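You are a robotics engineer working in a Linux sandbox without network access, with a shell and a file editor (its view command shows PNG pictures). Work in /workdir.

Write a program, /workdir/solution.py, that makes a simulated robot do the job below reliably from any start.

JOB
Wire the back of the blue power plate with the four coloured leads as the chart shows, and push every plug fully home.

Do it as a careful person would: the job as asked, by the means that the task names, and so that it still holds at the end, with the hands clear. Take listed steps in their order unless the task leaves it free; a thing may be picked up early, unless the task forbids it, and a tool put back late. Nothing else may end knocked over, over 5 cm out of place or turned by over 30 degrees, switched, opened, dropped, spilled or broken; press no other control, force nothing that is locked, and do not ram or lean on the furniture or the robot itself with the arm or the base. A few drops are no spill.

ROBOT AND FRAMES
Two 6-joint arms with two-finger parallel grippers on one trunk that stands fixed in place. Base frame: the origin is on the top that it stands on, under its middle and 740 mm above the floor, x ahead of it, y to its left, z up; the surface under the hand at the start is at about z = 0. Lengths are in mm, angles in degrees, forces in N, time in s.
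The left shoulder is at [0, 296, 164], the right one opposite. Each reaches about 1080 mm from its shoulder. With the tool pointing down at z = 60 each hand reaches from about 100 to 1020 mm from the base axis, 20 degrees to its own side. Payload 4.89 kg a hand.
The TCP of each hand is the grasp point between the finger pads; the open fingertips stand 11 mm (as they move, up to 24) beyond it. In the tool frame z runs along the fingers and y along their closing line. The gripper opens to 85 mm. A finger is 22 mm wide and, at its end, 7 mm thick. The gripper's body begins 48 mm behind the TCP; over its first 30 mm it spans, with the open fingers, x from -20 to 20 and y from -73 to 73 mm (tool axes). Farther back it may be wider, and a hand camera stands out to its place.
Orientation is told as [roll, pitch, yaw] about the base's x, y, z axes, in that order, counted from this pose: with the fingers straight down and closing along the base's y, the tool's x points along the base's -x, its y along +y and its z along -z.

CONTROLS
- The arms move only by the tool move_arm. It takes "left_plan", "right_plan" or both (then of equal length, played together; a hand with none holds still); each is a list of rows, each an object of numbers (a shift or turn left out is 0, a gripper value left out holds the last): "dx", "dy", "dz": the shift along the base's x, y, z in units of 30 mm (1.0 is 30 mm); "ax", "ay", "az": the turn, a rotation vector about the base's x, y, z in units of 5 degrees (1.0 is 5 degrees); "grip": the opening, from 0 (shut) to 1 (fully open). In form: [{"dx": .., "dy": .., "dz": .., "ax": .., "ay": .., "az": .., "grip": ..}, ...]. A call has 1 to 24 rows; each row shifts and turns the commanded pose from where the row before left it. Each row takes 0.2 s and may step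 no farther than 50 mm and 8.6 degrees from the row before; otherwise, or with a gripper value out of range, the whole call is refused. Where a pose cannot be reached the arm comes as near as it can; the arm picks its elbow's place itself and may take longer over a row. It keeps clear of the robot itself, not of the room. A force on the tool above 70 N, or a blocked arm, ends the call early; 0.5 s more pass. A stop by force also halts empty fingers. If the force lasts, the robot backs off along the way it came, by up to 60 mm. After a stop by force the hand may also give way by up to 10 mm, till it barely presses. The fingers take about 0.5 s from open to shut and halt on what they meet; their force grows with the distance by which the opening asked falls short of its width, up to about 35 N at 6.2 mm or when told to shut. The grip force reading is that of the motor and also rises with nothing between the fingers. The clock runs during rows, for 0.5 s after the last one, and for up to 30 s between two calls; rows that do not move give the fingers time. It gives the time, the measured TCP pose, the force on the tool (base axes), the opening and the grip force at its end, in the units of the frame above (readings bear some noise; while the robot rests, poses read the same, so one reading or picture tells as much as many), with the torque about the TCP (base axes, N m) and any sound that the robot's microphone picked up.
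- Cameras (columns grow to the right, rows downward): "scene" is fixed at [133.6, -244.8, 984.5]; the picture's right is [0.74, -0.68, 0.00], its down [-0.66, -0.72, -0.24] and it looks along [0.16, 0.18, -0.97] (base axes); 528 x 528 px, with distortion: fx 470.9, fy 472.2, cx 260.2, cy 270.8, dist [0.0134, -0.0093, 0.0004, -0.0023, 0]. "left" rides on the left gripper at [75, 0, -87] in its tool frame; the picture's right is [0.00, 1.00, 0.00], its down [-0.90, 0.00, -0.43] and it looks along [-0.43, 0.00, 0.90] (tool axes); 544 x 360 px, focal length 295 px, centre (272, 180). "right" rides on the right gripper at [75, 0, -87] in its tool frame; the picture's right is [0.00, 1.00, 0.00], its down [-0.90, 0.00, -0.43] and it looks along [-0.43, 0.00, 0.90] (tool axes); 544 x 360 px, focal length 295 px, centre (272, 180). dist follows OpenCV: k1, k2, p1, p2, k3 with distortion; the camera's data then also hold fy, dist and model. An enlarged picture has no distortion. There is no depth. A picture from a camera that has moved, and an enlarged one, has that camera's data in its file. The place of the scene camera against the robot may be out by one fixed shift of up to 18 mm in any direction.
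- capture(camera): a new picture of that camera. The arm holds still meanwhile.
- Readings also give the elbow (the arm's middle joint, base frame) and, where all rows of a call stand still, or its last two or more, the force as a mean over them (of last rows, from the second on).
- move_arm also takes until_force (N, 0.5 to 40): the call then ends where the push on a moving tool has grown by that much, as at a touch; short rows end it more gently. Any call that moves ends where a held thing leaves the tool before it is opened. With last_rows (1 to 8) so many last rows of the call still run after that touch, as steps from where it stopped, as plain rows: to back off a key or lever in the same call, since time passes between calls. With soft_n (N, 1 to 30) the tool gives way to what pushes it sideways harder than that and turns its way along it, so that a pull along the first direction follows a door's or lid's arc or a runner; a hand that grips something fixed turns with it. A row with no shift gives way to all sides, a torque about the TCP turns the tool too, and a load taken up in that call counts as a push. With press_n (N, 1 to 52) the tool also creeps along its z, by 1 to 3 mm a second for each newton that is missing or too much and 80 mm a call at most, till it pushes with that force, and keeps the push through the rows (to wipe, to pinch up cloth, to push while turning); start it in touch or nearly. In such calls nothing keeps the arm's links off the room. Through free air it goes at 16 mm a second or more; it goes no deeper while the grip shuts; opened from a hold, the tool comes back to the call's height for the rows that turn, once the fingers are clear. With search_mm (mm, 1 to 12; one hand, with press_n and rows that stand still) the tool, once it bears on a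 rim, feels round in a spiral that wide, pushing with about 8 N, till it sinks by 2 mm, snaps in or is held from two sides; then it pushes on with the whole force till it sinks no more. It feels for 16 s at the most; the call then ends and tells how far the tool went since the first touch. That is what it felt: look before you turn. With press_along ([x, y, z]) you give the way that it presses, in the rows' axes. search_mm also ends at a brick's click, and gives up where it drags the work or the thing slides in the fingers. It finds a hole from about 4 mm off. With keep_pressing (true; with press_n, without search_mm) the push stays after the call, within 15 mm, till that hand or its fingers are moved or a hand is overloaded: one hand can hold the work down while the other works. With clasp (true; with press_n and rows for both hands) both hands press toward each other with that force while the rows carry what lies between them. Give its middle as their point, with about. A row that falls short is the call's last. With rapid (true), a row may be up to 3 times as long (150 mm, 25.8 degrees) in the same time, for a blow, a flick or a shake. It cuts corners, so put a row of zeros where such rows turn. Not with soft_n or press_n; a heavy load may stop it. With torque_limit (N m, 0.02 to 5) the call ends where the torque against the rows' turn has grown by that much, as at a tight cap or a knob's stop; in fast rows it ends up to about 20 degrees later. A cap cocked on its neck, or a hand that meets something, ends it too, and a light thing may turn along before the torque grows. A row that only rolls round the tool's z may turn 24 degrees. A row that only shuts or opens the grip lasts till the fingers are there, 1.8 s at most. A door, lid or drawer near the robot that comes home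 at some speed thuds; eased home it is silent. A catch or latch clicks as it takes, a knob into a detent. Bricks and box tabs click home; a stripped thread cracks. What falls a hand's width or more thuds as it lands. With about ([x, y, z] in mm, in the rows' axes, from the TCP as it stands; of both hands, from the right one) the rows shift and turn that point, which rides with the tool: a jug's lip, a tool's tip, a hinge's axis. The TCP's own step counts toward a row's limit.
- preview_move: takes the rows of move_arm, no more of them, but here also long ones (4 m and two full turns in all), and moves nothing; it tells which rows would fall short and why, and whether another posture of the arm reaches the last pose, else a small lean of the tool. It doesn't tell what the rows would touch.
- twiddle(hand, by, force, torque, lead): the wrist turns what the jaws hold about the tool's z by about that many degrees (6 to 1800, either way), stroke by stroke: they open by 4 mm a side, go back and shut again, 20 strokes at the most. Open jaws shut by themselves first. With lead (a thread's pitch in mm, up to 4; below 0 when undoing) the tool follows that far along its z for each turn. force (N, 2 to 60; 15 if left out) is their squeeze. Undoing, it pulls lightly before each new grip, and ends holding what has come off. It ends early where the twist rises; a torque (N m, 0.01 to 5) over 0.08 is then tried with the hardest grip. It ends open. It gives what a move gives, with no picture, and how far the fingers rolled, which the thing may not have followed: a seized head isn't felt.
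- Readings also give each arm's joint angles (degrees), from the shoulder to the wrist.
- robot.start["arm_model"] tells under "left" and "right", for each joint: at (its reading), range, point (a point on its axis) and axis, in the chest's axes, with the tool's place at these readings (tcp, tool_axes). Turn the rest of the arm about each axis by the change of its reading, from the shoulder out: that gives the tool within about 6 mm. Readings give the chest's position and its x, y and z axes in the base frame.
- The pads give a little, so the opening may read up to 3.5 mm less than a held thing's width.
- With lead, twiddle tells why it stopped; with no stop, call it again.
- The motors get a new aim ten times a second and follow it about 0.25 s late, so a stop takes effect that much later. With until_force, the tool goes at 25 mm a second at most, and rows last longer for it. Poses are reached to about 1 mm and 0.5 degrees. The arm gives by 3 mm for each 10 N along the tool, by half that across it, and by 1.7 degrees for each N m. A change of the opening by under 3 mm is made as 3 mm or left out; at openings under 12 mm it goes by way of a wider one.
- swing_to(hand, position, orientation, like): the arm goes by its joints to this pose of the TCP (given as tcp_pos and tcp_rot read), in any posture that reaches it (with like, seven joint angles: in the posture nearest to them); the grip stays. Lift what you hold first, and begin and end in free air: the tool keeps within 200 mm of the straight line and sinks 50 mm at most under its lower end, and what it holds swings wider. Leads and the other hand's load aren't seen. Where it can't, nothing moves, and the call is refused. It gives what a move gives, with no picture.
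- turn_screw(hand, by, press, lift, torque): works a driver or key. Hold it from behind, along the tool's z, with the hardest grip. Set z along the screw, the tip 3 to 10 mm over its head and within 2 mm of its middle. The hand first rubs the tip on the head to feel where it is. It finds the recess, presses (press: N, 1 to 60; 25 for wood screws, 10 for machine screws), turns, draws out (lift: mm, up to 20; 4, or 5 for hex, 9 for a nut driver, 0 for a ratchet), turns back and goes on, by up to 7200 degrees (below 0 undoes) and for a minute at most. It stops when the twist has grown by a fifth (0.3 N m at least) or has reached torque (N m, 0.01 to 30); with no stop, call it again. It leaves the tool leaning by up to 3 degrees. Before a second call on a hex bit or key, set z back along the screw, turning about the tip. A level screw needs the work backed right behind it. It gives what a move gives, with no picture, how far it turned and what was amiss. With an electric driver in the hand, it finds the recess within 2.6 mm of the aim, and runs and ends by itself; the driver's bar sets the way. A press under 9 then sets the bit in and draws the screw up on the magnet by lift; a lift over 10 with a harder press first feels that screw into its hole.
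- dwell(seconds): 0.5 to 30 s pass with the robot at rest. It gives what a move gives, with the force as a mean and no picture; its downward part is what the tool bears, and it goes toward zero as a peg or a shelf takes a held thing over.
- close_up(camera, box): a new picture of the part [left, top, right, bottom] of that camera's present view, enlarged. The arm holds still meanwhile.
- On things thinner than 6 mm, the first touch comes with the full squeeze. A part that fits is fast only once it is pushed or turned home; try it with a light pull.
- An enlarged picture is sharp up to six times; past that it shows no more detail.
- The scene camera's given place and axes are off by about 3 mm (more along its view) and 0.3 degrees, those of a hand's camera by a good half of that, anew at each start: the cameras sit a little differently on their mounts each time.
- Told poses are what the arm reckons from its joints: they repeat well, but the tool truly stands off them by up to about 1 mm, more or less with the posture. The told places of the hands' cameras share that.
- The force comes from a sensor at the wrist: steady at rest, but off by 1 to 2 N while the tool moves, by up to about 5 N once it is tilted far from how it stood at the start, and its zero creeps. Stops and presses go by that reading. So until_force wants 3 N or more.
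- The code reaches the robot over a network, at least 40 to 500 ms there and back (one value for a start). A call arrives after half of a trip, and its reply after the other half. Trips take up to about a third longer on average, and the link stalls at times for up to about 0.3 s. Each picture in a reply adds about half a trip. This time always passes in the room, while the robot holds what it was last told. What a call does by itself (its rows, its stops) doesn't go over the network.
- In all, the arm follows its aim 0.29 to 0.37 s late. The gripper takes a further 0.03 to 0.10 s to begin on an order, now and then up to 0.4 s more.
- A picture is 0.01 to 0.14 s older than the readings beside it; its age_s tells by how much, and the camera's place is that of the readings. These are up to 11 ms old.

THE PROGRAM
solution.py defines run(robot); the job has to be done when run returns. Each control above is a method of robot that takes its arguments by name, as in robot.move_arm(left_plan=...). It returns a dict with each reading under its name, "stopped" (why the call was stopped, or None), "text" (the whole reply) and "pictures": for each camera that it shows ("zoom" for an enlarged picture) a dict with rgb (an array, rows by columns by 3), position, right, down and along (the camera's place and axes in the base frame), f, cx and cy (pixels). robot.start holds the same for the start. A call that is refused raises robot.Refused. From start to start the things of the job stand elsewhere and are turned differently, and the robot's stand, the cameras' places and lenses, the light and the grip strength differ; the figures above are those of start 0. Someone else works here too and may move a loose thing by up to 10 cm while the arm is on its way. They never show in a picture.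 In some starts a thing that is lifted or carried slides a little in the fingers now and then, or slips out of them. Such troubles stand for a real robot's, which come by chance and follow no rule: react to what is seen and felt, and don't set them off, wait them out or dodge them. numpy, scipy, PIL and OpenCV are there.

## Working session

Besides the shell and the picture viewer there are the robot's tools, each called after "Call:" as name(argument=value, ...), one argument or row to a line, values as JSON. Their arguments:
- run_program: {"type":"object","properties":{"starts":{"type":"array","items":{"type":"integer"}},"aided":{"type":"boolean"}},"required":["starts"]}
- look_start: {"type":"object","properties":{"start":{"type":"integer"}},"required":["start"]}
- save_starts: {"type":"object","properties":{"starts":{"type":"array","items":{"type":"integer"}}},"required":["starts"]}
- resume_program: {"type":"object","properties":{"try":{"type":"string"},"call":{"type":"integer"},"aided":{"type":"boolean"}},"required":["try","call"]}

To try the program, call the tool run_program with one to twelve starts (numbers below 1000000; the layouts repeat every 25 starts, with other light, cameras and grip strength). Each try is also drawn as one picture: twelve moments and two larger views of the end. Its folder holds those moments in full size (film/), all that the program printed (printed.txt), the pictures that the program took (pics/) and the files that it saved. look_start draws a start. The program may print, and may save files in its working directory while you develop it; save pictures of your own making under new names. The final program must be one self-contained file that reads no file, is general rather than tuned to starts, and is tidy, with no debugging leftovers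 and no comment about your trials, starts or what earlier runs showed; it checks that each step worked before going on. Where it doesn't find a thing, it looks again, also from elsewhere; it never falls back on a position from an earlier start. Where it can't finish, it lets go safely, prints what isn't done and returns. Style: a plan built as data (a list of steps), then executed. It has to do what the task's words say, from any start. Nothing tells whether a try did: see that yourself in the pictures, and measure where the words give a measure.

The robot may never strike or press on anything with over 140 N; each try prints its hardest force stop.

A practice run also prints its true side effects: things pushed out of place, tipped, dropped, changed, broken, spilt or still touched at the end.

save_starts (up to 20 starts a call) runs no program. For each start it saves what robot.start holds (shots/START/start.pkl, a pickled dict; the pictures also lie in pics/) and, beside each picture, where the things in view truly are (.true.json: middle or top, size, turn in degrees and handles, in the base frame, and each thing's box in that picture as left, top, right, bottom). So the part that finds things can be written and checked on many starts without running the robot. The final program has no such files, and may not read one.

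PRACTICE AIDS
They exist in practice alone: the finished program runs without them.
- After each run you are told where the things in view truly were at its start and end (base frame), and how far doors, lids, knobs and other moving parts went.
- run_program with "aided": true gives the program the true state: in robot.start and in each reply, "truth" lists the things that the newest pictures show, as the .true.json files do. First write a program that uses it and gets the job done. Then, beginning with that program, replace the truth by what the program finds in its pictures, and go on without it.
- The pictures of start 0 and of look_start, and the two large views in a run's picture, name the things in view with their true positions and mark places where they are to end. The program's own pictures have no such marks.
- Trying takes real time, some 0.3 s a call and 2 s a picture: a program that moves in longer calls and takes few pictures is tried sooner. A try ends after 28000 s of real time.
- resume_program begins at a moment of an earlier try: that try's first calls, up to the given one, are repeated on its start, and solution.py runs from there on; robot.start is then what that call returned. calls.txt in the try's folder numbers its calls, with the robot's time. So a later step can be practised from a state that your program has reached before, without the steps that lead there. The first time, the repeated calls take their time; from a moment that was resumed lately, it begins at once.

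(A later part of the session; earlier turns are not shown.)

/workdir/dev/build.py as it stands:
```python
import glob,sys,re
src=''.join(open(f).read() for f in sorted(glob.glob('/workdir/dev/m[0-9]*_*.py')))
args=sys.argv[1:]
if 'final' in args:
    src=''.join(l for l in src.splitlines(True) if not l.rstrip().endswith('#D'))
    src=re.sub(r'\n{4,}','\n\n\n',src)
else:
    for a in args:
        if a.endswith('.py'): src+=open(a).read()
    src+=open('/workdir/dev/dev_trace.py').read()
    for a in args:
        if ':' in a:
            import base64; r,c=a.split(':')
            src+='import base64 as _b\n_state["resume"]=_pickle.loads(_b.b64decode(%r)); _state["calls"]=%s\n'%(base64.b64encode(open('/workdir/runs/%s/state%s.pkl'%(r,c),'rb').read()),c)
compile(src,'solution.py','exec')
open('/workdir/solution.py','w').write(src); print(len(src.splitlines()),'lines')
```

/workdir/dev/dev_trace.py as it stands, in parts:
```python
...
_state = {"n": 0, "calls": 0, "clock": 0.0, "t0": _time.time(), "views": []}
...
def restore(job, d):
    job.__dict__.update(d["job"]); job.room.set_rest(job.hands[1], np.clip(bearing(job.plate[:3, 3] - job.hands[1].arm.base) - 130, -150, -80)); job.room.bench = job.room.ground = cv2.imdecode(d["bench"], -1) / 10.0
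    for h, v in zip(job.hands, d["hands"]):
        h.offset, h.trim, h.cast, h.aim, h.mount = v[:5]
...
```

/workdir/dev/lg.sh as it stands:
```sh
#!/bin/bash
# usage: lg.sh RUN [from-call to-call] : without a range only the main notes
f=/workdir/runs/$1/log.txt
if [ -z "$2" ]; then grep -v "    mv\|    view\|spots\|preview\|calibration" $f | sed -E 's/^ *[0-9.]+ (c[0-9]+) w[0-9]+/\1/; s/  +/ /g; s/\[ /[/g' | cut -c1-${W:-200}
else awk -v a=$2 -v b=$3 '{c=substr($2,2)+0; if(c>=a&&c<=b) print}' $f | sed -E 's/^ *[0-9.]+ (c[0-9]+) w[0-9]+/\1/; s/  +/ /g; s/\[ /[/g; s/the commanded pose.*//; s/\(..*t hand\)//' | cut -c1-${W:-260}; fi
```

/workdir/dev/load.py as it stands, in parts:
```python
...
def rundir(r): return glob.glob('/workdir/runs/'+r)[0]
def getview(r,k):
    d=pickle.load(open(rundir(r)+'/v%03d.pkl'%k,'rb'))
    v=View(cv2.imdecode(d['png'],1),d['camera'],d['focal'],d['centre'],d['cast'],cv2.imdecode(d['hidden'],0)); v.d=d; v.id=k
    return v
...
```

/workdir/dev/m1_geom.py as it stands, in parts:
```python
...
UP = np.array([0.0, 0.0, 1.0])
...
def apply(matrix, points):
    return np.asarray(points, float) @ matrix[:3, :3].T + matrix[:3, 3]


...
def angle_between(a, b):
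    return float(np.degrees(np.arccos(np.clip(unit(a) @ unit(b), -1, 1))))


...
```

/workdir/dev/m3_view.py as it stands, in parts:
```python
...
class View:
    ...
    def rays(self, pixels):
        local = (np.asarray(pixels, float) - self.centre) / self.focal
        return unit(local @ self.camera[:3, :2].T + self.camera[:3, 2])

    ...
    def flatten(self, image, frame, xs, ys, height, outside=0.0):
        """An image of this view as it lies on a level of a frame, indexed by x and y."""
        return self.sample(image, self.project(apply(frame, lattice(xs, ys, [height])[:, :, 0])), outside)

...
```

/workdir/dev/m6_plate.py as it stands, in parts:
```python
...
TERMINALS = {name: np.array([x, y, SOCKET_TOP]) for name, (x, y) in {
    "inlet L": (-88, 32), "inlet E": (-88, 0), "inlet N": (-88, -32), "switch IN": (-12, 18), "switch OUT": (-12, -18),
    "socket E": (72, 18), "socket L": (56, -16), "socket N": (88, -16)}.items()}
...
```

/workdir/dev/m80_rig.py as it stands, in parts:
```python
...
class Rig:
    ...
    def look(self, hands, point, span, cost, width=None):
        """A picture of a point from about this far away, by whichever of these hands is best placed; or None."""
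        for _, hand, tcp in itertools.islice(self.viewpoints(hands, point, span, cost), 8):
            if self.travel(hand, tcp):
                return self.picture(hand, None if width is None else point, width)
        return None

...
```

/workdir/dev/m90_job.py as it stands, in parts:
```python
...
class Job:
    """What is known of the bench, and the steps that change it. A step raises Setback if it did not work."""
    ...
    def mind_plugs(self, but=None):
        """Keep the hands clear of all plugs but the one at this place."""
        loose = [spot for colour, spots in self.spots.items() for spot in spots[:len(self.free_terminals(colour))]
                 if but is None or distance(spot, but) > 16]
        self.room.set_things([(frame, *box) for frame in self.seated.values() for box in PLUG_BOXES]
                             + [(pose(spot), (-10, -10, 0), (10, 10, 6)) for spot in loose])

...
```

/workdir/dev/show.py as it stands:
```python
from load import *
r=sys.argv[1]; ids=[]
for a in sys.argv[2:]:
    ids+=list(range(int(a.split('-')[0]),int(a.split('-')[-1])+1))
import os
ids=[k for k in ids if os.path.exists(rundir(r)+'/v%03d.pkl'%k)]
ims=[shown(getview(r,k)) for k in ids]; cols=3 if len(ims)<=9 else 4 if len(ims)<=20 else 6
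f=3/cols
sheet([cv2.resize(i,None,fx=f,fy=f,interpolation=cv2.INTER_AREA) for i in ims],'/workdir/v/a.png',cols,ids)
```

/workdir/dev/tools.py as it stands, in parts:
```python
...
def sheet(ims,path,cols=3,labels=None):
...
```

Call:
run_program(
  starts=[2,3,4,5,6,7,8,9,10,11,17,21],
)

```text
start 2: the program ran to its end; ended at 2069 s after 950 calls; force stops 0; side effects: none; picture: runs/018_start2/film.png
truly, at the start (base frame, mm): red lead middle [255.0, 75.0, 5.0]; red plug middle [301.0, 105.0, 6.0], turned -23.0 degrees; red plug middle [311.0, 67.0, 6.0], turned 104.0 degrees; green lead middle [553.0, -141.0, 19.0]; green plug middle [503.0, -140.0, 6.0], turned -101.0 degrees; green plug middle [497.0, -250.0, 6.0], turned 27.0 degrees; yellow lead middle [335.0, -364.0, 18.0]; yellow plug middle [293.0, -331.0, 6.0], turned 19.0 degrees; yellow plug middle [297.0, -375.0, 6.0], turned -144.0 degrees; black lead middle [338.0, -366.0, 11.0]; black plug middle [227.0, -350.0, 6.0], turned -161.0 degrees; black plug middle [301.0, -462.0, 6.0], turned -135.0 degrees; clamped power plate middle [374.0, -183.0, 25.0], turned -85.0 degrees; shade ring middle [367.0, 157.0, 8.0], turned -85.0 degrees; light bulb middle [463.0, 200.0, 41.0], turned -85.0 degrees; selector knob middle [273.0, 150.0, 11.0], turned -60.0 degrees
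truly, at the end (base frame, mm): red lead middle [413.0, -144.0, 77.0]; red plug middle [392.0, -170.0, 54.0], turned -115.0 degrees; red plug middle [400.0, -93.0, 54.0], turned -101.0 degrees; green lead middle [438.0, -141.0, 29.0]; green plug middle [368.0, -95.0, 54.0], turned -56.0 degrees; green plug middle [399.0, -254.0, 54.0], turned -99.0 degrees; yellow lead middle [346.0, -190.0, 49.0]; yellow plug middle [362.0, -240.0, 54.0], turned 65.0 degrees; yellow plug middle [355.0, -174.0, 54.0], turned 138.0 degrees; black lead middle [317.0, -239.0, 35.0]; black plug middle [365.0, -273.0, 54.0], turned 131.0 degrees; black plug middle [335.0, -99.0, 54.0], turned 165.0 degrees

start 3: the program ran to its end; ended at 1320 s after 657 calls; force stops 0; side effects: none; picture: runs/018_start3/film.png
truly, at the start (base frame, mm): red lead middle [173.0, -4.0, 6.0]; red plug middle [168.0, -103.0, 6.0], turned -98.0 degrees; red plug middle [181.0, -26.0, 9.0], turned -179.0 degrees; green lead middle [497.0, 93.0, 14.0]; green plug middle [524.0, 106.0, 9.0], turned 50.0 degrees; green plug middle [435.0, 43.0, 6.0], turned -159.0 degrees; yellow lead middle [82.0, -235.0, 5.0]; yellow plug middle [86.0, -113.0, 6.0], turned 42.0 degrees; yellow plug middle [125.0, -286.0, 6.0], turned -23.0 degrees; black lead middle [331.0, -399.0, 18.0]; black plug middle [297.0, -363.0, 6.0], turned -70.0 degrees; black plug middle [237.0, -385.0, 6.0], turned 0.0 degrees; wiring chart middle [567.0, -154.0, 133.0], turned -100.0 degrees; light bulb middle [450.0, 248.0, 41.0], turned -98.0 degrees; shade ring middle [346.0, 227.0, 8.0], turned -98.0 degrees; cable bush middle [457.0, 338.0, 11.0], turned -98.0 degrees
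truly, at the end (base frame, mm): red lead middle [351.0, -34.0, 36.0]; red plug middle [288.0, -103.0, 54.0], turned -83.0 degrees; red plug middle [313.0, -30.0, 54.0], turned -83.0 degrees; green lead middle [311.0, -108.0, 76.0]; green plug middle [276.0, -187.0, 54.0], turned -84.0 degrees; green plug middle [281.0, -25.0, 54.0], turned -68.0 degrees; yellow lead middle [225.0, -169.0, 50.0]; yellow plug middle [251.0, -99.0, 54.0], turned 130.0 degrees; yellow plug middle [242.0, -166.0, 56.0], turned 67.0 degrees; black lead middle [233.0, -100.0, 53.0]; black plug middle [248.0, -21.0, 54.0], turned 66.0 degrees; black plug middle [239.0, -198.0, 57.0], turned 143.0 degrees

start 4: the program ran to its end; ended at 1767 s after 988 calls; force stops 0; side effects: none; picture: runs/018_start4/film.png
truly, at the start (base frame, mm): red lead middle [483.0, 107.0, 3.0]; red plug middle [506.0, 237.0, 6.0], turned 173.0 degrees; red plug middle [496.0, 1.0, 6.0], turned -87.0 degrees; green lead middle [247.0, 125.0, 9.0]; green plug middle [194.0, 21.0, 6.0], turned -82.0 degrees; green plug middle [261.0, 65.0, 6.0], turned 41.0 degrees; yellow lead middle [308.0, -279.0, 14.0]; yellow plug middle [297.0, -230.0, 6.0], turned 31.0 degrees; yellow plug middle [342.0, -247.0, 6.0], turned -10.0 degrees; black lead middle [250.0, -251.0, 8.0]; black plug middle [279.0, -209.0, 8.0], turned 157.0 degrees; black plug middle [245.0, -139.0, 6.0], turned -111.0 degrees; wiring chart middle [658.0, -33.0, 133.0], turned -82.0 degrees; clamped power plate middle [390.0, -91.0, 25.0], turned -85.0 degrees; light bulb middle [450.0, 306.0, 41.0], turned -84.0 degrees; shade ring middle [354.0, 260.0, 8.0], turned -84.0 degrees
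truly, at the end (base frame, mm): red lead middle [437.0, -24.0, 56.0]; red plug middle [408.0, -78.0, 54.0], turned -101.0 degrees; red plug middle [415.0, -2.0, 54.0], turned -101.0 degrees; green lead middle [474.0, -89.0, 39.0]; green plug middle [383.0, -5.0, 54.0], turned -130.0 degrees; green plug middle [416.0, -161.0, 54.0], turned -70.0 degrees; yellow lead middle [341.0, -96.0, 63.0]; yellow plug middle [378.0, -149.0, 54.0], turned 105.0 degrees; yellow plug middle [371.0, -82.0, 54.0], turned 158.0 degrees; black lead middle [326.0, -157.0, 33.0]; black plug middle [377.0, -237.0, 9.0], turned 94.0 degrees; black plug middle [350.0, -8.0, 54.0], turned -177.0 degrees; fuse board leaflet middle [578.0, 687.0, 133.0], turned -84.0 degrees
Not done: connect plug 2 of the black lead (no loose black plug is in sight).
Not done: push home the plug of socket N (no plug is in it).

start 5: the program ran to its end; ended at 1658 s after 727 calls; force stops 0; side effects: none; picture: runs/018_start5/film.png
truly, at the start (base frame, mm): red lead middle [236.0, 131.0, 14.0]; red plug middle [261.0, 201.0, 6.0], turned -125.0 degrees; red plug middle [265.0, 161.0, 6.0], turned -31.0 degrees; green lead middle [306.0, 138.0, 24.0]; green plug middle [355.0, 190.0, 7.0], turned 70.0 degrees; green plug middle [230.0, 174.0, 6.0], turned 70.0 degrees; yellow lead middle [269.0, -290.0, 7.0]; yellow plug middle [277.0, -240.0, 6.0], turned -139.0 degrees; yellow plug middle [276.0, -282.0, 6.0], turned 74.0 degrees; black lead middle [154.0, -183.0, 3.0]; black plug middle [178.0, -289.0, 7.0], turned -169.0 degrees; wiring chart middle [629.0, -46.0, 133.0], turned -82.0 degrees; clamped power plate middle [343.0, -85.0, 25.0], turned -82.0 degrees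; light bulb middle [410.0, 303.0, 41.0], turned -82.0 degrees; shade ring middle [316.0, 254.0, 8.0], turned -82.0 degrees
truly, at the end (base frame, mm): red lead middle [390.0, -34.0, 54.0]; red plug middle [360.0, -72.0, 54.0], turned -137.0 degrees; red plug middle [363.0, 7.0, 55.0], turned -101.0 degrees; green lead middle [406.0, -76.0, 33.0]; green plug middle [332.0, 1.0, 54.0], turned -127.0 degrees; green plug middle [372.0, -154.0, 54.0], turned -97.0 degrees; yellow lead middle [296.0, -108.0, 44.0]; yellow plug middle [334.0, -143.0, 54.0], turned 116.0 degrees; yellow plug middle [323.0, -76.0, 54.0], turned 116.0 degrees; black lead middle [271.0, -101.0, 42.0]; black plug middle [298.0, -3.0, 54.0], turned 111.0 degrees; black plug middle [339.0, -174.0, 54.0], turned 50.0 degrees; fuse board leaflet middle [527.0, 687.0, 133.0], turned -82.0 degrees

start 6: the program ran to its end; ended at 1637 s after 797 calls; force stops 0; side effects: none; picture: runs/018_start6/film.png
truly, at the start (base frame, mm): red lead middle [359.0, 190.0, 10.0]; green lead middle [416.0, -51.0, 35.0]; green plug middle [444.0, 54.0, 6.0], turned -75.0 degrees; green plug middle [488.0, -141.0, 7.0], turned -173.0 degrees; yellow lead middle [275.0, -335.0, 9.0]; yellow plug middle [351.0, -433.0, 7.0], turned -108.0 degrees; yellow plug middle [231.0, -224.0, 6.0], turned -132.0 degrees; black lead middle [387.0, -283.0, 24.0]; black plug middle [404.0, -346.0, 6.0], turned -115.0 degrees; black plug middle [353.0, -382.0, 6.0], turned -89.0 degrees; wiring chart middle [635.0, -84.0, 133.0], turned -89.0 degrees; light bulb middle [456.0, 283.0, 41.0], turned -88.0 degrees; shade ring middle [357.0, 243.0, 8.0], turned -88.0 degrees; lamp holder middle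 [364.0, 324.0, 24.0], turned -88.0 degrees; cable bush middle [447.0, 372.0, 11.0], turned -88.0 degrees; clamped power plate middle [352.0, -97.0, 25.0], turned -88.0 degrees
truly, at the end (base frame, mm): red lead middle [379.0, -54.0, 66.0]; red plug middle [370.0, -84.0, 54.0], turned -104.0 degrees; red plug middle [381.0, -8.0, 54.0], turned -102.0 degrees; green lead middle [401.0, -95.0, 40.0]; green plug middle [349.0, -10.0, 54.0], turned -132.0 degrees; green plug middle [374.0, -168.0, 54.0], turned -103.0 degrees; yellow lead middle [305.0, -89.0, 62.0]; yellow plug middle [337.0, -153.0, 54.0], turned 76.0 degrees; yellow plug middle [332.0, -86.0, 54.0], turned 107.0 degrees; black lead middle [273.0, -119.0, 25.0]; black plug middle [339.0, -186.0, 54.0], turned 133.0 degrees; black plug middle [315.0, -10.0, 54.0], turned 92.0 degrees; fuse board leaflet middle [609.0, 654.0, 133.0], turned -88.0 degrees; cable bush middle [444.0, 432.0, 11.0], turned -88.0 degrees

start 7: the program ran to its end; ended at 1555 s after 688 calls; force stops 0; side effects: none; picture: runs/018_start7/film.png
truly, at the start (base frame, mm): red lead middle [452.0, 150.0, 7.0]; red plug middle [471.0, 78.0, 7.0], turned 31.0 degrees; red plug middle [502.0, 219.0, 7.0], turned -57.0 degrees; green lead middle [400.0, 106.0, 8.0]; green plug middle [351.0, 187.0, 6.0], turned 136.0 degrees; yellow lead middle [513.0, -423.0, 5.0]; yellow plug middle [450.0, -383.0, 6.0], turned 29.0 degrees; yellow plug middle [511.0, -356.0, 6.0], turned -48.0 degrees; black lead middle [365.0, -206.0, 11.0]; black plug middle [494.0, -254.0, 6.0], turned -39.0 degrees; black plug middle [231.0, -140.0, 6.0], turned 165.0 degrees; wiring chart middle [631.0, -27.0, 133.0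], turned -81.0 degrees; light bulb middle [403.0, 322.0, 41.0], turned -81.0 degrees; clamped power plate middle [345.0, -67.0, 25.0], turned -81.0 degrees; shade ring middle [310.0, 271.0, 8.0], turned -81.0 degrees; lamp holder middle [307.0, 352.0, 24.0], turned -81.0 degrees
truly, at the end (base frame, mm): red lead middle [406.0, -1.0, 45.0]; red plug middle [361.0, -53.0, 54.0], turned -68.0 degrees; red plug middle [363.0, 23.0, 54.0], turned -97.0 degrees; green lead middle [390.0, -13.0, 56.0]; green plug middle [375.0, -136.0, 54.0], turned -32.0 degrees; green plug middle [331.0, 18.0, 54.0], turned -111.0 degrees; yellow lead middle [269.0, -117.0, 51.0]; yellow plug middle [324.0, -60.0, 54.0], turned 115.0 degrees; yellow plug middle [337.0, -127.0, 54.0], turned 110.0 degrees; black lead middle [296.0, -130.0, 49.0]; black plug middle [342.0, -159.0, 54.0], turned 145.0 degrees; black plug middle [299.0, 12.0, 54.0], turned 173.0 degrees

start 8: the program ran to its end; ended at 2113 s after 959 calls; force stops 0; side effects: none; picture: runs/018_start8/film.png
truly, at the start (base frame, mm): red lead middle [494.0, -11.0, 8.0]; red plug middle [484.0, -127.0, 7.0], turned 88.0 degrees; red plug middle [458.0, 3.0, 8.0], turned 26.0 degrees; green lead middle [250.0, -22.0, 20.0]; green plug middle [225.0, -21.0, 7.0], turned -179.0 degrees; yellow lead middle [332.0, -274.0, 31.0]; yellow plug middle [410.0, -258.0, 7.0], turned -46.0 degrees; yellow plug middle [250.0, -274.0, 7.0], turned -166.0 degrees; black lead middle [350.0, -332.0, 8.0]; black plug middle [354.0, -362.0, 6.0], turned -69.0 degrees; black plug middle [288.0, -374.0, 6.0], turned -157.0 degrees; light bulb middle [493.0, 264.0, 41.0], turned -97.0 degrees; wiring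 chart middle [621.0, -115.0, 133.0], turned -98.0 degrees; cable bush middle [499.0, 354.0, 11.0], turned -97.0 degrees; shade ring middle [390.0, 240.0, 8.0], turned -97.0 degrees; lamp holder middle [409.0, 319.0, 24.0], turned -97.0 degrees
truly, at the end (base frame, mm): red lead middle [425.0, -36.0, 31.0]; red plug middle [351.0, -85.0, 54.0], turned -79.0 degrees; red plug middle [374.0, -11.0, 54.0], turned -65.0 degrees; green lead middle [379.0, -70.0, 54.0]; green plug middle [342.0, -7.0, 54.0], turned -49.0 degrees; green plug middle [341.0, -169.0, 54.0], turned -112.0 degrees; yellow lead middle [313.0, -102.0, 62.0]; yellow plug middle [307.0, -149.0, 54.0], turned 105.0 degrees; yellow plug middle [313.0, -81.0, 54.0], turned 99.0 degrees; black lead middle [305.0, -94.0, 64.0]; black plug middle [308.0, -4.0, 56.0], turned 68.0 degrees; black plug middle [304.0, -181.0, 54.0], turned 131.0 degrees

start 9: the program ran to its end; ended at 1430 s after 631 calls; force stops 0; side effects: none; picture: runs/018_start9/film.png
truly, at the start (base frame, mm): red lead middle [381.0, 93.0, 22.0]; red plug middle [317.0, 35.0, 6.0], turned 5.0 degrees; red plug middle [449.0, 163.0, 6.0], turned 21.0 degrees; green lead middle [244.0, 104.0, 3.0]; green plug middle [250.0, 195.0, 6.0], turned 3.0 degrees; green plug middle [171.0, 28.0, 6.0], turned -32.0 degrees; yellow lead middle [298.0, -363.0, 29.0]; yellow plug middle [325.0, -383.0, 6.0], turned -68.0 degrees; yellow plug middle [215.0, -389.0, 6.0], turned 4.0 degrees; black lead middle [207.0, -96.0, 4.0]; black plug middle [192.0, -44.0, 6.0], turned 110.0 degrees; black plug middle [170.0, -68.0, 6.0], turned 24.0 degrees; wiring chart middle [610.0, -78.0, 133.0], turned -100.0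 degrees; light bulb middle [490.0, 266.0, 41.0], turned -98.0 degrees; clamped power plate middle [366.0, -108.0, 25.0], turned -106.0 degrees; shade ring middle [386.0, 245.0, 8.0], turned -98.0 degrees
truly, at the end (base frame, mm): red lead middle [440.0, -59.0, 49.0]; red plug middle [388.0, -102.0, 54.0], turned -107.0 degrees; red plug middle [423.0, -32.0, 54.0], turned -88.0 degrees; green lead middle [431.0, -96.0, 86.0]; green plug middle [365.0, -183.0, 54.0], turned -121.0 degrees; green plug middle [392.0, -23.0, 54.0], turned -62.0 degrees; yellow lead middle [332.0, -112.0, 69.0]; yellow plug middle [336.0, -157.0, 54.0], turned 10.0 degrees; yellow plug middle [352.0, -91.0, 54.0], turned 60.0 degrees; black lead middle [329.0, -103.0, 44.0]; black plug middle [360.0, -14.0, 54.0], turned 14.0 degrees; black plug middle [326.0, -189.0, 55.0], turned 122.0 degrees

start 10: the program ran to its end; ended at 1882 s after 882 calls; force stops 0; side effects: none; picture: runs/018_start10/film.png
truly, at the start (base frame, mm): red lead middle [310.0, -242.0, 23.0]; red plug middle [267.0, -165.0, 6.0], turned 170.0 degrees; red plug middle [240.0, -292.0, 6.0], turned -147.0 degrees; green lead middle [299.0, -299.0, 5.0]; green plug middle [370.0, -175.0, 6.0], turned 96.0 degrees; green plug middle [174.0, -375.0, 6.0], turned -170.0 degrees; yellow lead middle [94.0, -735.0, 4.0]; yellow plug middle [83.0, -706.0, 7.0], turned -66.0 degrees; yellow plug middle [189.0, -736.0, 6.0], turned 42.0 degrees; black lead middle [358.0, -623.0, 9.0]; black plug middle [253.0, -741.0, 7.0], turned -114.0 degrees; black plug middle [394.0, -528.0, 6.0], turned 24.0 degrees; light bulb middle [451.0, -91.0, 41.0], turned -96.0 degrees; lamp holder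 middle [366.0, -37.0, 24.0], turned -96.0 degrees; voltmeter middle [375.0, 53.0, 17.0], turned -116.0 degrees; cable bush middle [455.0, -1.0, 11.0], turned -96.0 degrees
truly, at the end (base frame, mm): red lead middle [384.0, -396.0, 28.0]; red plug middle [313.0, -441.0, 54.0], turned -80.0 degrees; red plug middle [335.0, -367.0, 54.0], turned -80.0 degrees; green lead middle [301.0, -419.0, 64.0]; green plug middle [304.0, -525.0, 54.0], turned -111.0 degrees; green plug middle [303.0, -363.0, 54.0], turned -66.0 degrees; yellow lead middle [333.0, -455.0, 43.0]; yellow plug middle [272.0, -505.0, 54.0], turned -65.0 degrees; yellow plug middle [277.0, -437.0, 55.0], turned -34.0 degrees; black lead middle [260.0, -440.0, 58.0]; black plug middle [267.0, -538.0, 54.0], turned 144.0 degrees; black plug middle [269.0, -361.0, 57.0], turned 114.0 degrees; fuse board leaflet middle [657.0, 255.0, 133.0], turned -96.0 degrees
Not done: push home the plug of switch OUT (no hand can get to the terminal).

start 11: the program ran to its end; ended at 1884 s after 791 calls; force stops 0; side effects: none; picture: runs/018_start11/film.png
truly, at the start (base frame, mm): red lead middle [332.0, 32.0, 6.0]; red plug middle [451.0, 43.0, 7.0], turned 57.0 degrees; red plug middle [250.0, -13.0, 6.0], turned 115.0 degrees; green lead middle [406.0, 156.0, 8.0]; green plug middle [340.0, 174.0, 6.0], turned 139.0 degrees; green plug middle [462.0, 85.0, 6.0], turned -137.0 degrees; yellow lead middle [141.0, -226.0, 5.0]; yellow plug middle [210.0, -220.0, 6.0], turned 27.0 degrees; yellow plug middle [207.0, -266.0, 6.0], turned 91.0 degrees; black lead middle [296.0, -213.0, 19.0]; black plug middle [197.0, -167.0, 6.0], turned 136.0 degrees; black plug middle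 [404.0, -202.0, 6.0], turned 34.0 degrees; light bulb middle [506.0, 260.0, 41.0], turned -99.0 degrees; wiring chart middle [615.0, -119.0, 133.0], turned -97.0 degrees; shade ring middle [402.0, 241.0, 8.0], turned -99.0 degrees; lamp holder middle [425.0, 319.0, 24.0], turned -99.0 degrees
truly, at the end (base frame, mm): red lead middle [370.0, -54.0, 51.0]; red plug middle [374.0, -9.0, 54.0], turned -85.0 degrees; red plug middle [346.0, -82.0, 54.0], turned 91.0 degrees; green lead middle [377.0, -67.0, 49.0]; green plug middle [334.0, -165.0, 54.0], turned -85.0 degrees; green plug middle [342.0, -5.0, 54.0], turned -143.0 degrees; yellow lead middle [276.0, -92.0, 60.0]; yellow plug middle [310.0, -76.0, 54.0], turned 60.0 degrees; yellow plug middle [301.0, -144.0, 54.0], turned 96.0 degrees; black lead middle [269.0, -97.0, 49.0]; black plug middle [309.0, 2.0, 54.0], turned 64.0 degrees; black plug middle [297.0, -176.0, 54.0], turned 170.0 degrees; cable bush middle [516.0, 349.0, 11.0], turned -99.0 degrees

start 17: the program ran to its end; ended at 2761 s after 1555 calls; force stops 1, the hardest at 91 N; side effects: none; picture: runs/018_start17/film.png
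truly, at the start (base frame, mm): red lead middle [356.0, -365.0, 12.0]; red plug middle [446.0, -452.0, 8.0], turned -70.0 degrees; red plug middle [244.0, -312.0, 6.0], turned -119.0 degrees; green lead middle [278.0, -394.0, 9.0]; green plug middle [191.0, -521.0, 6.0], turned 87.0 degrees; green plug middle [398.0, -347.0, 8.0], turned 44.0 degrees; yellow lead middle [193.0, -820.0, 20.0]; yellow plug middle [135.0, -775.0, 6.0], turned -1.0 degrees; yellow plug middle [197.0, -790.0, 6.0], turned -113.0 degrees; black lead middle [466.0, -685.0, 5.0]; black plug middle [464.0, -588.0, 7.0], turned 9.0 degrees; black plug middle [456.0, -651.0, 9.0], turned 41.0 degrees; light bulb middle [459.0, -141.0, 41.0], turned -90.0 degrees; cable bush middle [454.0, -51.0, 11.0], turned -90.0 degrees; cable bush middle [454.0, 9.0, 11.0], turned -90.0 degrees; voltmeter middle [369.0, -6.0, 17.0], turned -110.0 degrees
truly, at the end (base frame, mm): red lead middle [383.0, -454.0, 59.0]; red plug middle [365.0, -424.0, 54.0], turned -72.0 degrees; red plug middle [353.0, -501.0, 54.0], turned -99.0 degrees; green lead middle [386.0, -473.0, 67.0]; green plug middle [333.0, -426.0, 54.0], turned -120.0 degrees; green plug middle [356.0, -585.0, 54.0], turned -76.0 degrees; yellow lead middle [313.0, -515.0, 54.0]; yellow plug middle [280.0, -422.0, 17.0], turned -109.0 degrees; yellow plug middle [319.0, -570.0, 54.0], turned 104.0 degrees; black lead middle [294.0, -563.0, 71.0]; black plug middle [320.0, -603.0, 54.0], turned 133.0 degrees; fuse board leaflet middle [628.0, 224.0, 133.0], turned -90.0 degrees
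Not done: connect plug 2 of the yellow lead (no loose yellow plug is in sight).
Not done: connect plug 2 of the black lead (no loose black plug is in sight).
Not done: push home the plug of inlet N (no plug is in it).
Not done: push home the plug of switch OUT (no plug is in it).

start 21: the program ran to its end; ended at 1389 s after 609 calls; force stops 0; side effects: none; picture: runs/018_start21/film.png
truly, at the start (base frame, mm): red lead middle [457.0, -122.0, 4.0]; red plug middle [483.0, -8.0, 9.0], turned 48.0 degrees; red plug middle [453.0, -242.0, 6.0], turned 86.0 degrees; green lead middle [365.0, 68.0, 8.0]; green plug middle [233.0, 99.0, 6.0], turned -176.0 degrees; green plug middle [392.0, 88.0, 9.0], turned 56.0 degrees; yellow lead middle [199.0, -303.0, 14.0]; yellow plug middle [235.0, -332.0, 6.0], turned -169.0 degrees; yellow plug middle [229.0, -372.0, 6.0], turned -112.0 degrees; black lead middle [337.0, -433.0, 15.0]; black plug middle [305.0, -480.0, 6.0], turned -34.0 degrees; black plug middle [400.0, -526.0, 6.0], turned 116.0 degrees; clamped power plate middle [339.0, -194.0, 25.0], turned -95.0 degrees; wiring chart middle [627.0, -222.0, 133.0], turned -94.0 degrees; shade ring middle [390.0, 142.0, 8.0], turned -95.0 degrees; light bulb middle [493.0, 168.0, 41.0], turned -95.0 degrees
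truly, at the end (base frame, mm): red lead middle [382.0, -108.0, 63.0]; red plug middle [360.0, -184.0, 54.0], turned -81.0 degrees; red plug middle [379.0, -110.0, 56.0], turned 85.0 degrees; green lead middle [394.0, -232.0, 37.0]; green plug middle [348.0, -107.0, 54.0], turned -141.0 degrees; green plug middle [352.0, -268.0, 54.0], turned -95.0 degrees; yellow lead middle [260.0, -202.0, 43.0]; yellow plug middle [318.0, -249.0, 54.0], turned 85.0 degrees; yellow plug middle [322.0, -181.0, 54.0], turned 101.0 degrees; black lead middle [268.0, -202.0, 43.0]; black plug middle [316.0, -280.0, 54.0], turned -6.0 degrees; black plug middle [315.0, -104.0, 54.0], turned 100.0 degrees; fuse board leaflet middle [695.0, 516.0, 133.0], turned -95.0 degrees
```

```bash
cd /workdir/dev; for s in 3 8 10 21; do echo $s $(grep -h "pressed" ../runs/018_start$s/log.txt | awk '{print $2,$5 $6,$7}' | tr '\n' ';'); done; python3 lg.py '018_start3' | cut -c1-420
```

```text
3 c94 switchOUT -0.65;c150 socketL 0.08;c221 socketN 0.7;c313 inletN 0.05;c372 switchIN -0.01;c432 inletL -0.32;c489 inletE -0.86;c622 socketE -0.61;c632 inletL -0.74;c636 inletE -0.56;c640 inletN -0.77;c644 switchIN -0.53;c648 switchOUT -0.75;c652 socketL 0.36;c656 socketN 0.6;
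8 c93 socketL 0.79;c275 switchOUT -0.42;c335 socketN -0.21;c560 switchIN -0.37;c617 inletL -0.25;c679 socketE -0.22;c737 inletE -0.5;c930 inletN -0.01;c934 inletL -0.28;c938 inletE -0.3;c942 switchIN -0.5;c946 switchOUT -0.32;c950 socketE -0.22;c954 socketL -0.23;c958 socketN -0.34;
10 c185 socketL 0.78;c341 socketN 0.89;c394 inletN 0.13;c459 switchIN 0.66;c553 inletL 0.64;c661 socketE 0.79;c850 inletE -0.07;c860 inletL -0.07;c864 inletN 1.13;c869 switchIN 0.56;c873 socketE 0.79;c877 socketL 0.98;c881 socketN 0.99;
21 c140 switchOUT 0.02;c197 socketL -0.02;c258 inletN -0.13;c334 socketN -0.04;c393 switchIN -0.1;c453 inletL 0.62;c517 inletE 0.15;c574 socketE -0.26;c584 inletL 0.42;c588 inletE -0.16;c592 inletN -0.15;c596 switchIN -0.32;c600 switchOUT -0.0;c604 socketL -0.14;c608 socketN -0.36;
018_start3 
c34 YELLOW1: ex24:0.89(29,-175,6) <c63  85.1 right hand out of reach, approached as far as the arm can: row 8 (row 8: the arm would meet the robot's b> ex27:0.86(187,-113,6) {R p6.7 [30 -175] PIN23 t19 o14 m6.7 [-50 0] s-30} o4.0 s-30 switchOUT-45 ih32:0.64[-2,0,-1,0,0,0] ins(-0,-1,2)S pr-0.7 
c94 YELLOW2: ex42:0.81(110,-92,6) {L p8.2 [110 -92] PIN22 t5 o14 m6.6 [-50 0] s0} o4.0(dz2) s0 socketL-105 ih47:0.53[-1,0,-1,0,0,0] ins(0,0,3)S pr0.1 
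c150 BLACK1: ex57:0.86(242,70,5) ex60:0.80(269,6,5) {R p6.8 [270 7] cord29 t15 o14 m6.6 [100 55] s0} o2.0 held64:0.78[-9,4,-8,32,88,4] held67:0.77[-1,0,-4,9,23,5] s30 socketN-30 ins(0,-0,-0)S pr0.7 
c221 BLACK2: ex80:0.76(208,62,11)~ {R p3.4 [209 63] cord20 t33 LAY} o1.6 !c253 laid right [80. 130. 40.] 1.6 
c255 BLACK2: ex93:0.79(96,136,8)~ {L p2.0 [96 136] PIN-23 t25 m5.3 [-100 -0] s-15} o4.0 held97:0.70 s0 inletN-105 ih100:0.50[0,0,0,0,0,0] ins(-1,0,-1)S pr0.1 
c313 RED1: ex110:0.82(5,-105,5) ex113:0.78(-68,-99,9) {L p0.8 [5 -106] PIN23 t3 m3.8 [0 55] s0} o4.0 s0 switchIN105 ih118:0.53[0,0,0,0,0,0] ins(1,0,0)S pr-0.0 
c372 RED2: ex128:0.82(-56,-71,8)~ {L p11.7 [-57 -72] cord-27 t28 m3.4 [-100 55] s15} o1.6 held132:0.77[4,1,-6,10,19,13] s0 inletL105 ih135:0.53[0,0,0,0,0,0] ins(1,0,-0)S pr-0.3 
c432 GREEN1: ex145:0.72(-180,139,5) ex148:0.71(-258,223,7) {R p0.0 [-181 140] PIN22 t1 m5.6 [-100 110] s0} o4.0 s0 inletE120 ih153:0.51[-1,0,0,0,0,0] ins(1,-0,1)S pr-0.9 
c489 GREEN2: ex163:0.66(-134,108,7) {R p6.9 [-134 108] cord-2 t36 m5.6 [-50 110] s15} o1.3 held167:0.75[-1,14,-18,29,8,14] !c533 MISSED True 0.0 held170:0.73 !c547 MISSED True 0.0 held173:0.73 !c562 MISSED True 0.0 !c566 laid right [-20. 130. 40.] 1.3 !c568 the plug cannot be handed over 
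c568 GREEN2: ex185:0.80(-2,114,5) {R p0.0 [-2 114] PIN22 t1 m4.4 [50 110] s-15} o4.0 bp189:0.86[0,3,0,1,-1,0] s0 socketE105 ih190:0.49[-1,0,-1,0,0,0] ins(0,-0,0)S pr-0.6 
c622 LOOK THE PLATE OVER:  pr-0.7  pr-0.6  pr-0.8  pr-0.5  pr-0.8   pr0.4  pr0.6  
c656 DRAW THE HANDS CLEAR:
```

```bash
cd /workdir/dev; tail -3 ../runs/018_start3/calls.txt | cut -c1-150; W=230 ./lg.sh 018_start3 645 656; cat > x2.py <<'E'

def run(robot):
    job = Job(robot); restore(job, _state.pop("resume")); job.mind_plugs()
    for name in ("socket N", "socket L", "inlet N"):
        p = apply(job.plate, TERMINALS[name] + 5 * UP); rays = []
        for k in range(2):
            v = job.rig.look(job.hands, p, 260, lambda ray, yaw: (55 - angle_between(ray, -UP)) / 2 + sum(max(0, 60 - angle_between(ray, r)) / 3 for r in rays), 50)
            rays.append(v.camera[:3, 2])
    job.rig.look(job.hands, job.plate[:3, 3], 400, lambda ray, yaw: angle_between(ray, -UP) / 10)
    for t in _state["truth"]:
        if "plug" in t["name"]: print({k: v for k, v in t.items() if k != "box"})
E
python3 build.py x2.py 018_start3:656
```

```text
655 1314.0 s move_arm
656 1315.4 s move_arm
657 1320.4 s move_arm
c645 mv l 6 [251.2, -97.5, 121.6] [0.2, -0.1, 60.0] F [-0.4, -0.7, -0.2] [0.12, -0.03, 0.02] o 0.0
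c646 mv l 5 {'until_force': 5} [250.8, -97.8, 91.5] [-0.1, 0.3, 60.0] F [-0.1, -0.2, 1.2] [0.1, 0.04, 0.02] o 0.0 stopped in row 5 : the force on the tool changed by as much as was asked; 
c647 mv l 5 {'press_n': 50, 'press_along': [0, 0, -1]} [250.9, -98.2, 91.1] [-0.2, 0.2, 60.0] F [-7.3, 11.3, 49.6] [0.39, 0.18, 0.02] o 0.0
c648 mv l 3 [250.9, -97.9, 131.5] [-0.1, 0.3, 60.0] F [0.3, 0.3, -1.4] [0.0, 0.06, -0.02] o 0.0
c648 pressed switch OUT -0.75
c648 STEP push home the plug of socket E
c648 STEP push home the plug of socket L
c649 mv l 7 [242.7, -165.1, 121.3] [0.0, -0.2, 29.9] F [0.1, 0.3, -0.1] [0.0, 0.04, 0.02] o 0.0
c650 mv l 5 {'until_force': 5} [243.5, -165.2, 94.0] [0.0, -0.2, 30.0] F [0.6, 0.2, 0.8] [0.04, 0.01, 0.01] o 0.0 stopped in row 5 : the force on the tool changed by as much as was asked; 
c651 mv l 5 {'press_n': 50, 'press_along': [0, 0, -1]} [243.5, -165.6, 92.1] [-0.3, -0.3, 29.9] F [-5.9, 9.5, 47.3] [0.36, 0.18, -0.01] o 0.0
c652 mv l 3 [243.1, -165.0, 131.1] [-0.3, -0.3, 29.9] F [-0.3, -0.8, -0.7] [0.15, -0.02, -0.01] o 0.0
c652 pressed socket L 0.36
c652 STEP push home the plug of socket N
c653 mv l 6 [238.3, -197.3, 121.8] [0.3, 0.1, 29.9] F [-0.5, 0.3, -0.6] [-0.03, -0.05, 0.04] o 0.0
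c654 mv l 5 {'until_force': 5} [238.9, -197.6, 94.1] [0.3, 0.1, 29.9] F [-0.1, 0.1, -0.4] [0.05, -0.01, 0.02] o 0.0 stopped in row 5 : the force on the tool changed by as much as was asked; 
c655 mv l 5 {'press_n': 50, 'press_along': [0, 0, -1]} [239.5, -199.1, 92.3] [-0.2, 0.0, 29.9] F [-5.4, 7.1, 47.3] [0.32, -0.02, 0.05] o 0.0
c656 mv l 3 [238.8, -197.4, 130.5] [0.3, -0.1, 29.9] F [-0.3, -0.4, -1.1] [0.09, -0.01, -0.01] o 0.0
c656 pressed socket N 0.6
c656 STEP push home the plug of inlet L
c656 STEP draw the hands clear
2125 lines
```

Call:
resume_program(
  try="018_start3",
  call=656,
  aided=true,
)

```text
start 3: the program ran to its end; ended at 1336 s after 14 calls; force stops 0; side effects: none; picture: runs/019_start3/film.png
truly, at the start (base frame, mm): red lead middle [173.0, -4.0, 6.0]; red plug middle [168.0, -103.0, 6.0], turned -98.0 degrees; red plug middle [181.0, -26.0, 9.0], turned -179.0 degrees; green lead middle [497.0, 93.0, 14.0]; green plug middle [524.0, 106.0, 9.0], turned 50.0 degrees; green plug middle [435.0, 43.0, 6.0], turned -159.0 degrees; yellow lead middle [82.0, -235.0, 5.0]; yellow plug middle [86.0, -113.0, 6.0], turned 42.0 degrees; yellow plug middle [125.0, -286.0, 6.0], turned -23.0 degrees; black lead middle [331.0, -399.0, 18.0]; black plug middle [297.0, -363.0, 6.0], turned -70.0 degrees; black plug middle [237.0, -385.0, 6.0], turned 0.0 degrees; wiring chart middle [567.0, -154.0, 133.0], turned -100.0 degrees; light bulb middle [450.0, 248.0, 41.0], turned -98.0 degrees; shade ring middle [346.0, 227.0, 8.0], turned -98.0 degrees; cable bush middle [457.0, 338.0, 11.0], turned -98.0 degrees
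truly, at the end (base frame, mm): red lead middle [351.0, -34.0, 36.0]; red plug middle [288.0, -103.0, 54.0], turned -83.0 degrees; red plug middle [313.0, -30.0, 54.0], turned -83.0 degrees; green lead middle [311.0, -108.0, 76.0]; green plug middle [276.0, -187.0, 54.0], turned -84.0 degrees; green plug middle [281.0, -25.0, 54.0], turned -68.0 degrees; yellow lead middle [225.0, -169.0, 50.0]; yellow plug middle [251.0, -99.0, 54.0], turned 130.0 degrees; yellow plug middle [242.0, -166.0, 56.0], turned 67.0 degrees; black lead middle [233.0, -100.0, 53.0]; black plug middle [248.0, -21.0, 54.0], turned 66.0 degrees; black plug middle [239.0, -198.0, 57.0], turned 143.0 degrees; clamped power plate middle [268.0, -113.0, 25.0], turned -98.0 degrees; wiring chart middle [567.0, -154.0, 133.0], turned -100.0 degrees; selector knob middle [253.0, 240.0, 11.0], turned -73.0 degrees
{'name': 'red plug', 'centre': [288.0, -103.0, 54.0], 'size': [12.0, 14.0, 28.0], 'yaw': -83.0, 'tilt': 0, 'foot_top_z': [40.0, 68.0]}
{'name': 'red plug', 'centre': [313.0, -30.0, 54.0], 'size': [12.0, 14.0, 28.0], 'yaw': -83.0, 'tilt': 0, 'foot_top_z': [40.0, 68.0]}
{'name': 'green plug', 'centre': [276.0, -187.0, 54.0], 'size': [12.0, 14.0, 28.0], 'yaw': -84.0, 'tilt': 0, 'foot_top_z': [40.0, 68.0]}
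{'name': 'green plug', 'centre': [281.0, -25.0, 54.0], 'size': [12.0, 14.0, 28.0], 'yaw': -68.0, 'tilt': 0, 'foot_top_z': [40.0, 68.0]}
{'name': 'yellow plug', 'centre': [251.0, -99.0, 54.0], 'size': [12.0, 14.0, 28.0], 'yaw': 130.0, 'tilt': 0, 'foot_top_z': [40.0, 68.0]}
{'name': 'yellow plug', 'centre': [242.0, -166.0, 56.0], 'size': [12.0, 14.0, 28.0], 'yaw': 67.0, 'tilt': 2, 'foot_top_z': [41.0, 70.0]}
{'name': 'black plug', 'centre': [248.0, -21.0, 54.0], 'size': [12.0, 14.0, 28.0], 'yaw': 66.0, 'tilt': 0, 'foot_top_z': [40.0, 68.0]}
{'name': 'black plug', 'centre': [239.0, -198.0, 57.0], 'size': [12.0, 14.0, 28.0], 'yaw': 143.0, 'tilt': 0, 'foot_top_z': [43.0, 71.0]}
```

```bash
cd /workdir/dev; python3 show.py 019_start3 0-5; for s in 3 8 10 21; do echo $s; grep -h -B4 "pressed" ../runs/018_start$s/log.txt | grep "until_force\|press_n\|pressed" | sed -E 's/^ *[0-9.]+ (c[0-9]+) w[0-9]+//; s/.*mv (.) .*\} \[[-0-9.]+, [-0-9.]+, ([-0-9.]+)\].* F (\[[^]]*\]).* o [0-9.]+( heard: [a-z]+)?.*/\2\4/' | tr '\n' ' ' | sed -E 's/ pressed ([a-z]+) ([A-Z]+) [-0-9.]+/\1\2;/g'; echo; done
```

```text
3
91.7 91.2 switchOUT; 94.1 91.8 socketL; 92.0 92.4 socketN; 92.3 92.0 inletN; 92.5 91.8 switchIN; 92.5 91.6 inletL; 91.5 91.1 inletE; 91.5 91.1 socketE; 91.6 91.2 inletL; 91.8 91.4 inletE; 91.6 91.2 inletN; 91.6 91.3 switchIN; 91.5 91.1 switchOUT; 94.0 92.1 socketL; 94.1 92.3 socketN; 
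8
93.8 92.7 socketL; 91.9 91.4 switchOUT; 92.2 91.7 socketN; 91.9 91.5 switchIN; 92.0 91.6 inletL; 91.9 91.6 socketE; 92.3 91.3 inletE; 93.8 91.8 inletN; 91.9 91.5 inletL; 91.9 91.5 inletE; 91.8 91.3 switchIN; 91.8 91.5 switchOUT; 92.0 91.6 socketE; 95.1 91.6 socketL; 92.0 91.5 socketN; 
10
92.0 91.6 socketL; 92.0 91.7 socketN; 92.8 91.7 inletN; 91.9 91.5 switchIN; 91.9 91.5 inletL; 92.0 91.6 socketE; 92.4 91.5 inletE; 91.8 91.5 inletL; 94.1 92.7 inletN; 91.9 91.4 switchIN; 92.0 91.6 socketE; 92.1 91.8 socketL; 92.2 91.8 socketN; 
21
93.0 92.1 switchOUT; 92.4 92.1 socketL; 92.4 91.9 inletN; 96.9 92.1 heard: snap socketN; 92.3 92.0 switchIN; 93.8 heard: snap 92.4 inletL; 94.0 92.2 heard: snap inletE; 92.2 91.6 socketE; 93.7 92.2 inletL; 92.0 91.6 inletE; 92.0 91.6 inletN; 91.8 91.5 switchIN; 92.1 91.8 switchOUT; 94.4 91.7 socketL; 92.3 91.5 socketN; 
```

View /workdir/v/a.png

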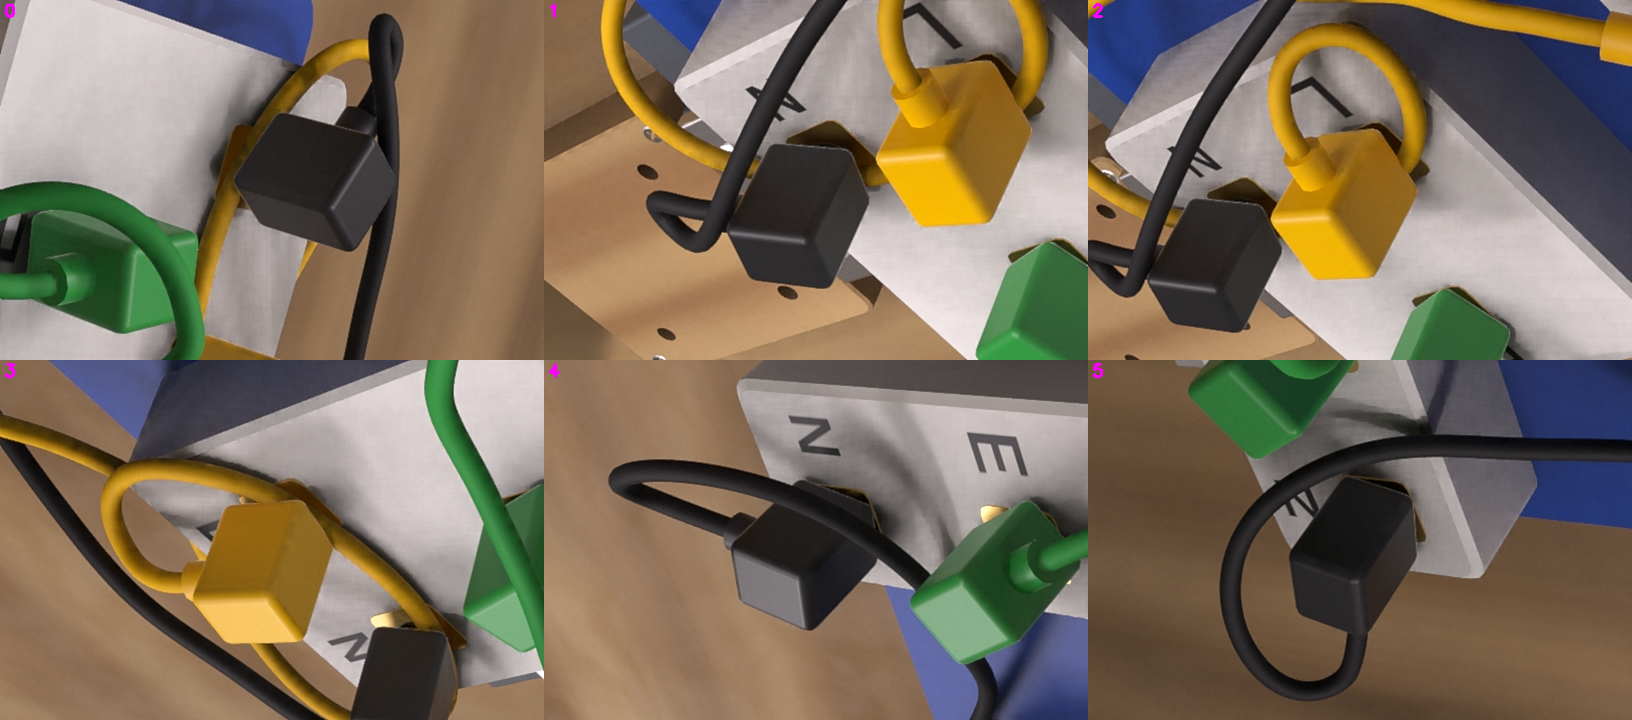

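```bash
cd /workdir/dev; cat > top.py <<'E'
from load import *
# top.py RUN[:call] ... : the plate from above at the last (or given) inspection, rectified
def inspections(r):
    out=[];L=open(rundir(r)+'/log.txt').read().split('\n'); want=False
    for l in L:
        m=re.match(r' *[\d.]+ c(\d+) w\d+ +(.*)',l)
        if not m: continue
        if m[2].startswith(('STEP connect','STEP look')): want=int(m[1])
        elif want and m[2].startswith('view'): out.append((want,int(m[2].split()[1]))); want=False
    return out
if __name__=='__main__':
  ims=[];labs=[]
  for a in sys.argv[1:]:
   r,*c=a.split(':')
   for d in sorted(glob.glob('/workdir/runs/'+r)):
    r=d.split('/')[-1]; I=inspections(r); plate=pickle.load(open(d+'/bench.pkl','rb'))[0]
    for cc,k in (I[-1:] if not c else I if c[0]=='all' else [min(I,key=lambda i:abs(i[0]-int(x))) for x in c[0].split(',')]):
        v=getview(r,k); im=v.flatten(v.rgb,plate,np.arange(-170,170,.85),np.arange(115,-115,-.85),50).transpose(1,0,2)
        ims.append(np.ascontiguousarray(im.astype(np.uint8))); labs.append(r.split('start')[1]+'/c%d'%cc)
  sheet(ims,'../v/a.png',min(4,len(ims)),labs)
E
python3 top.py '018_*'
```

```text
(no output)
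```

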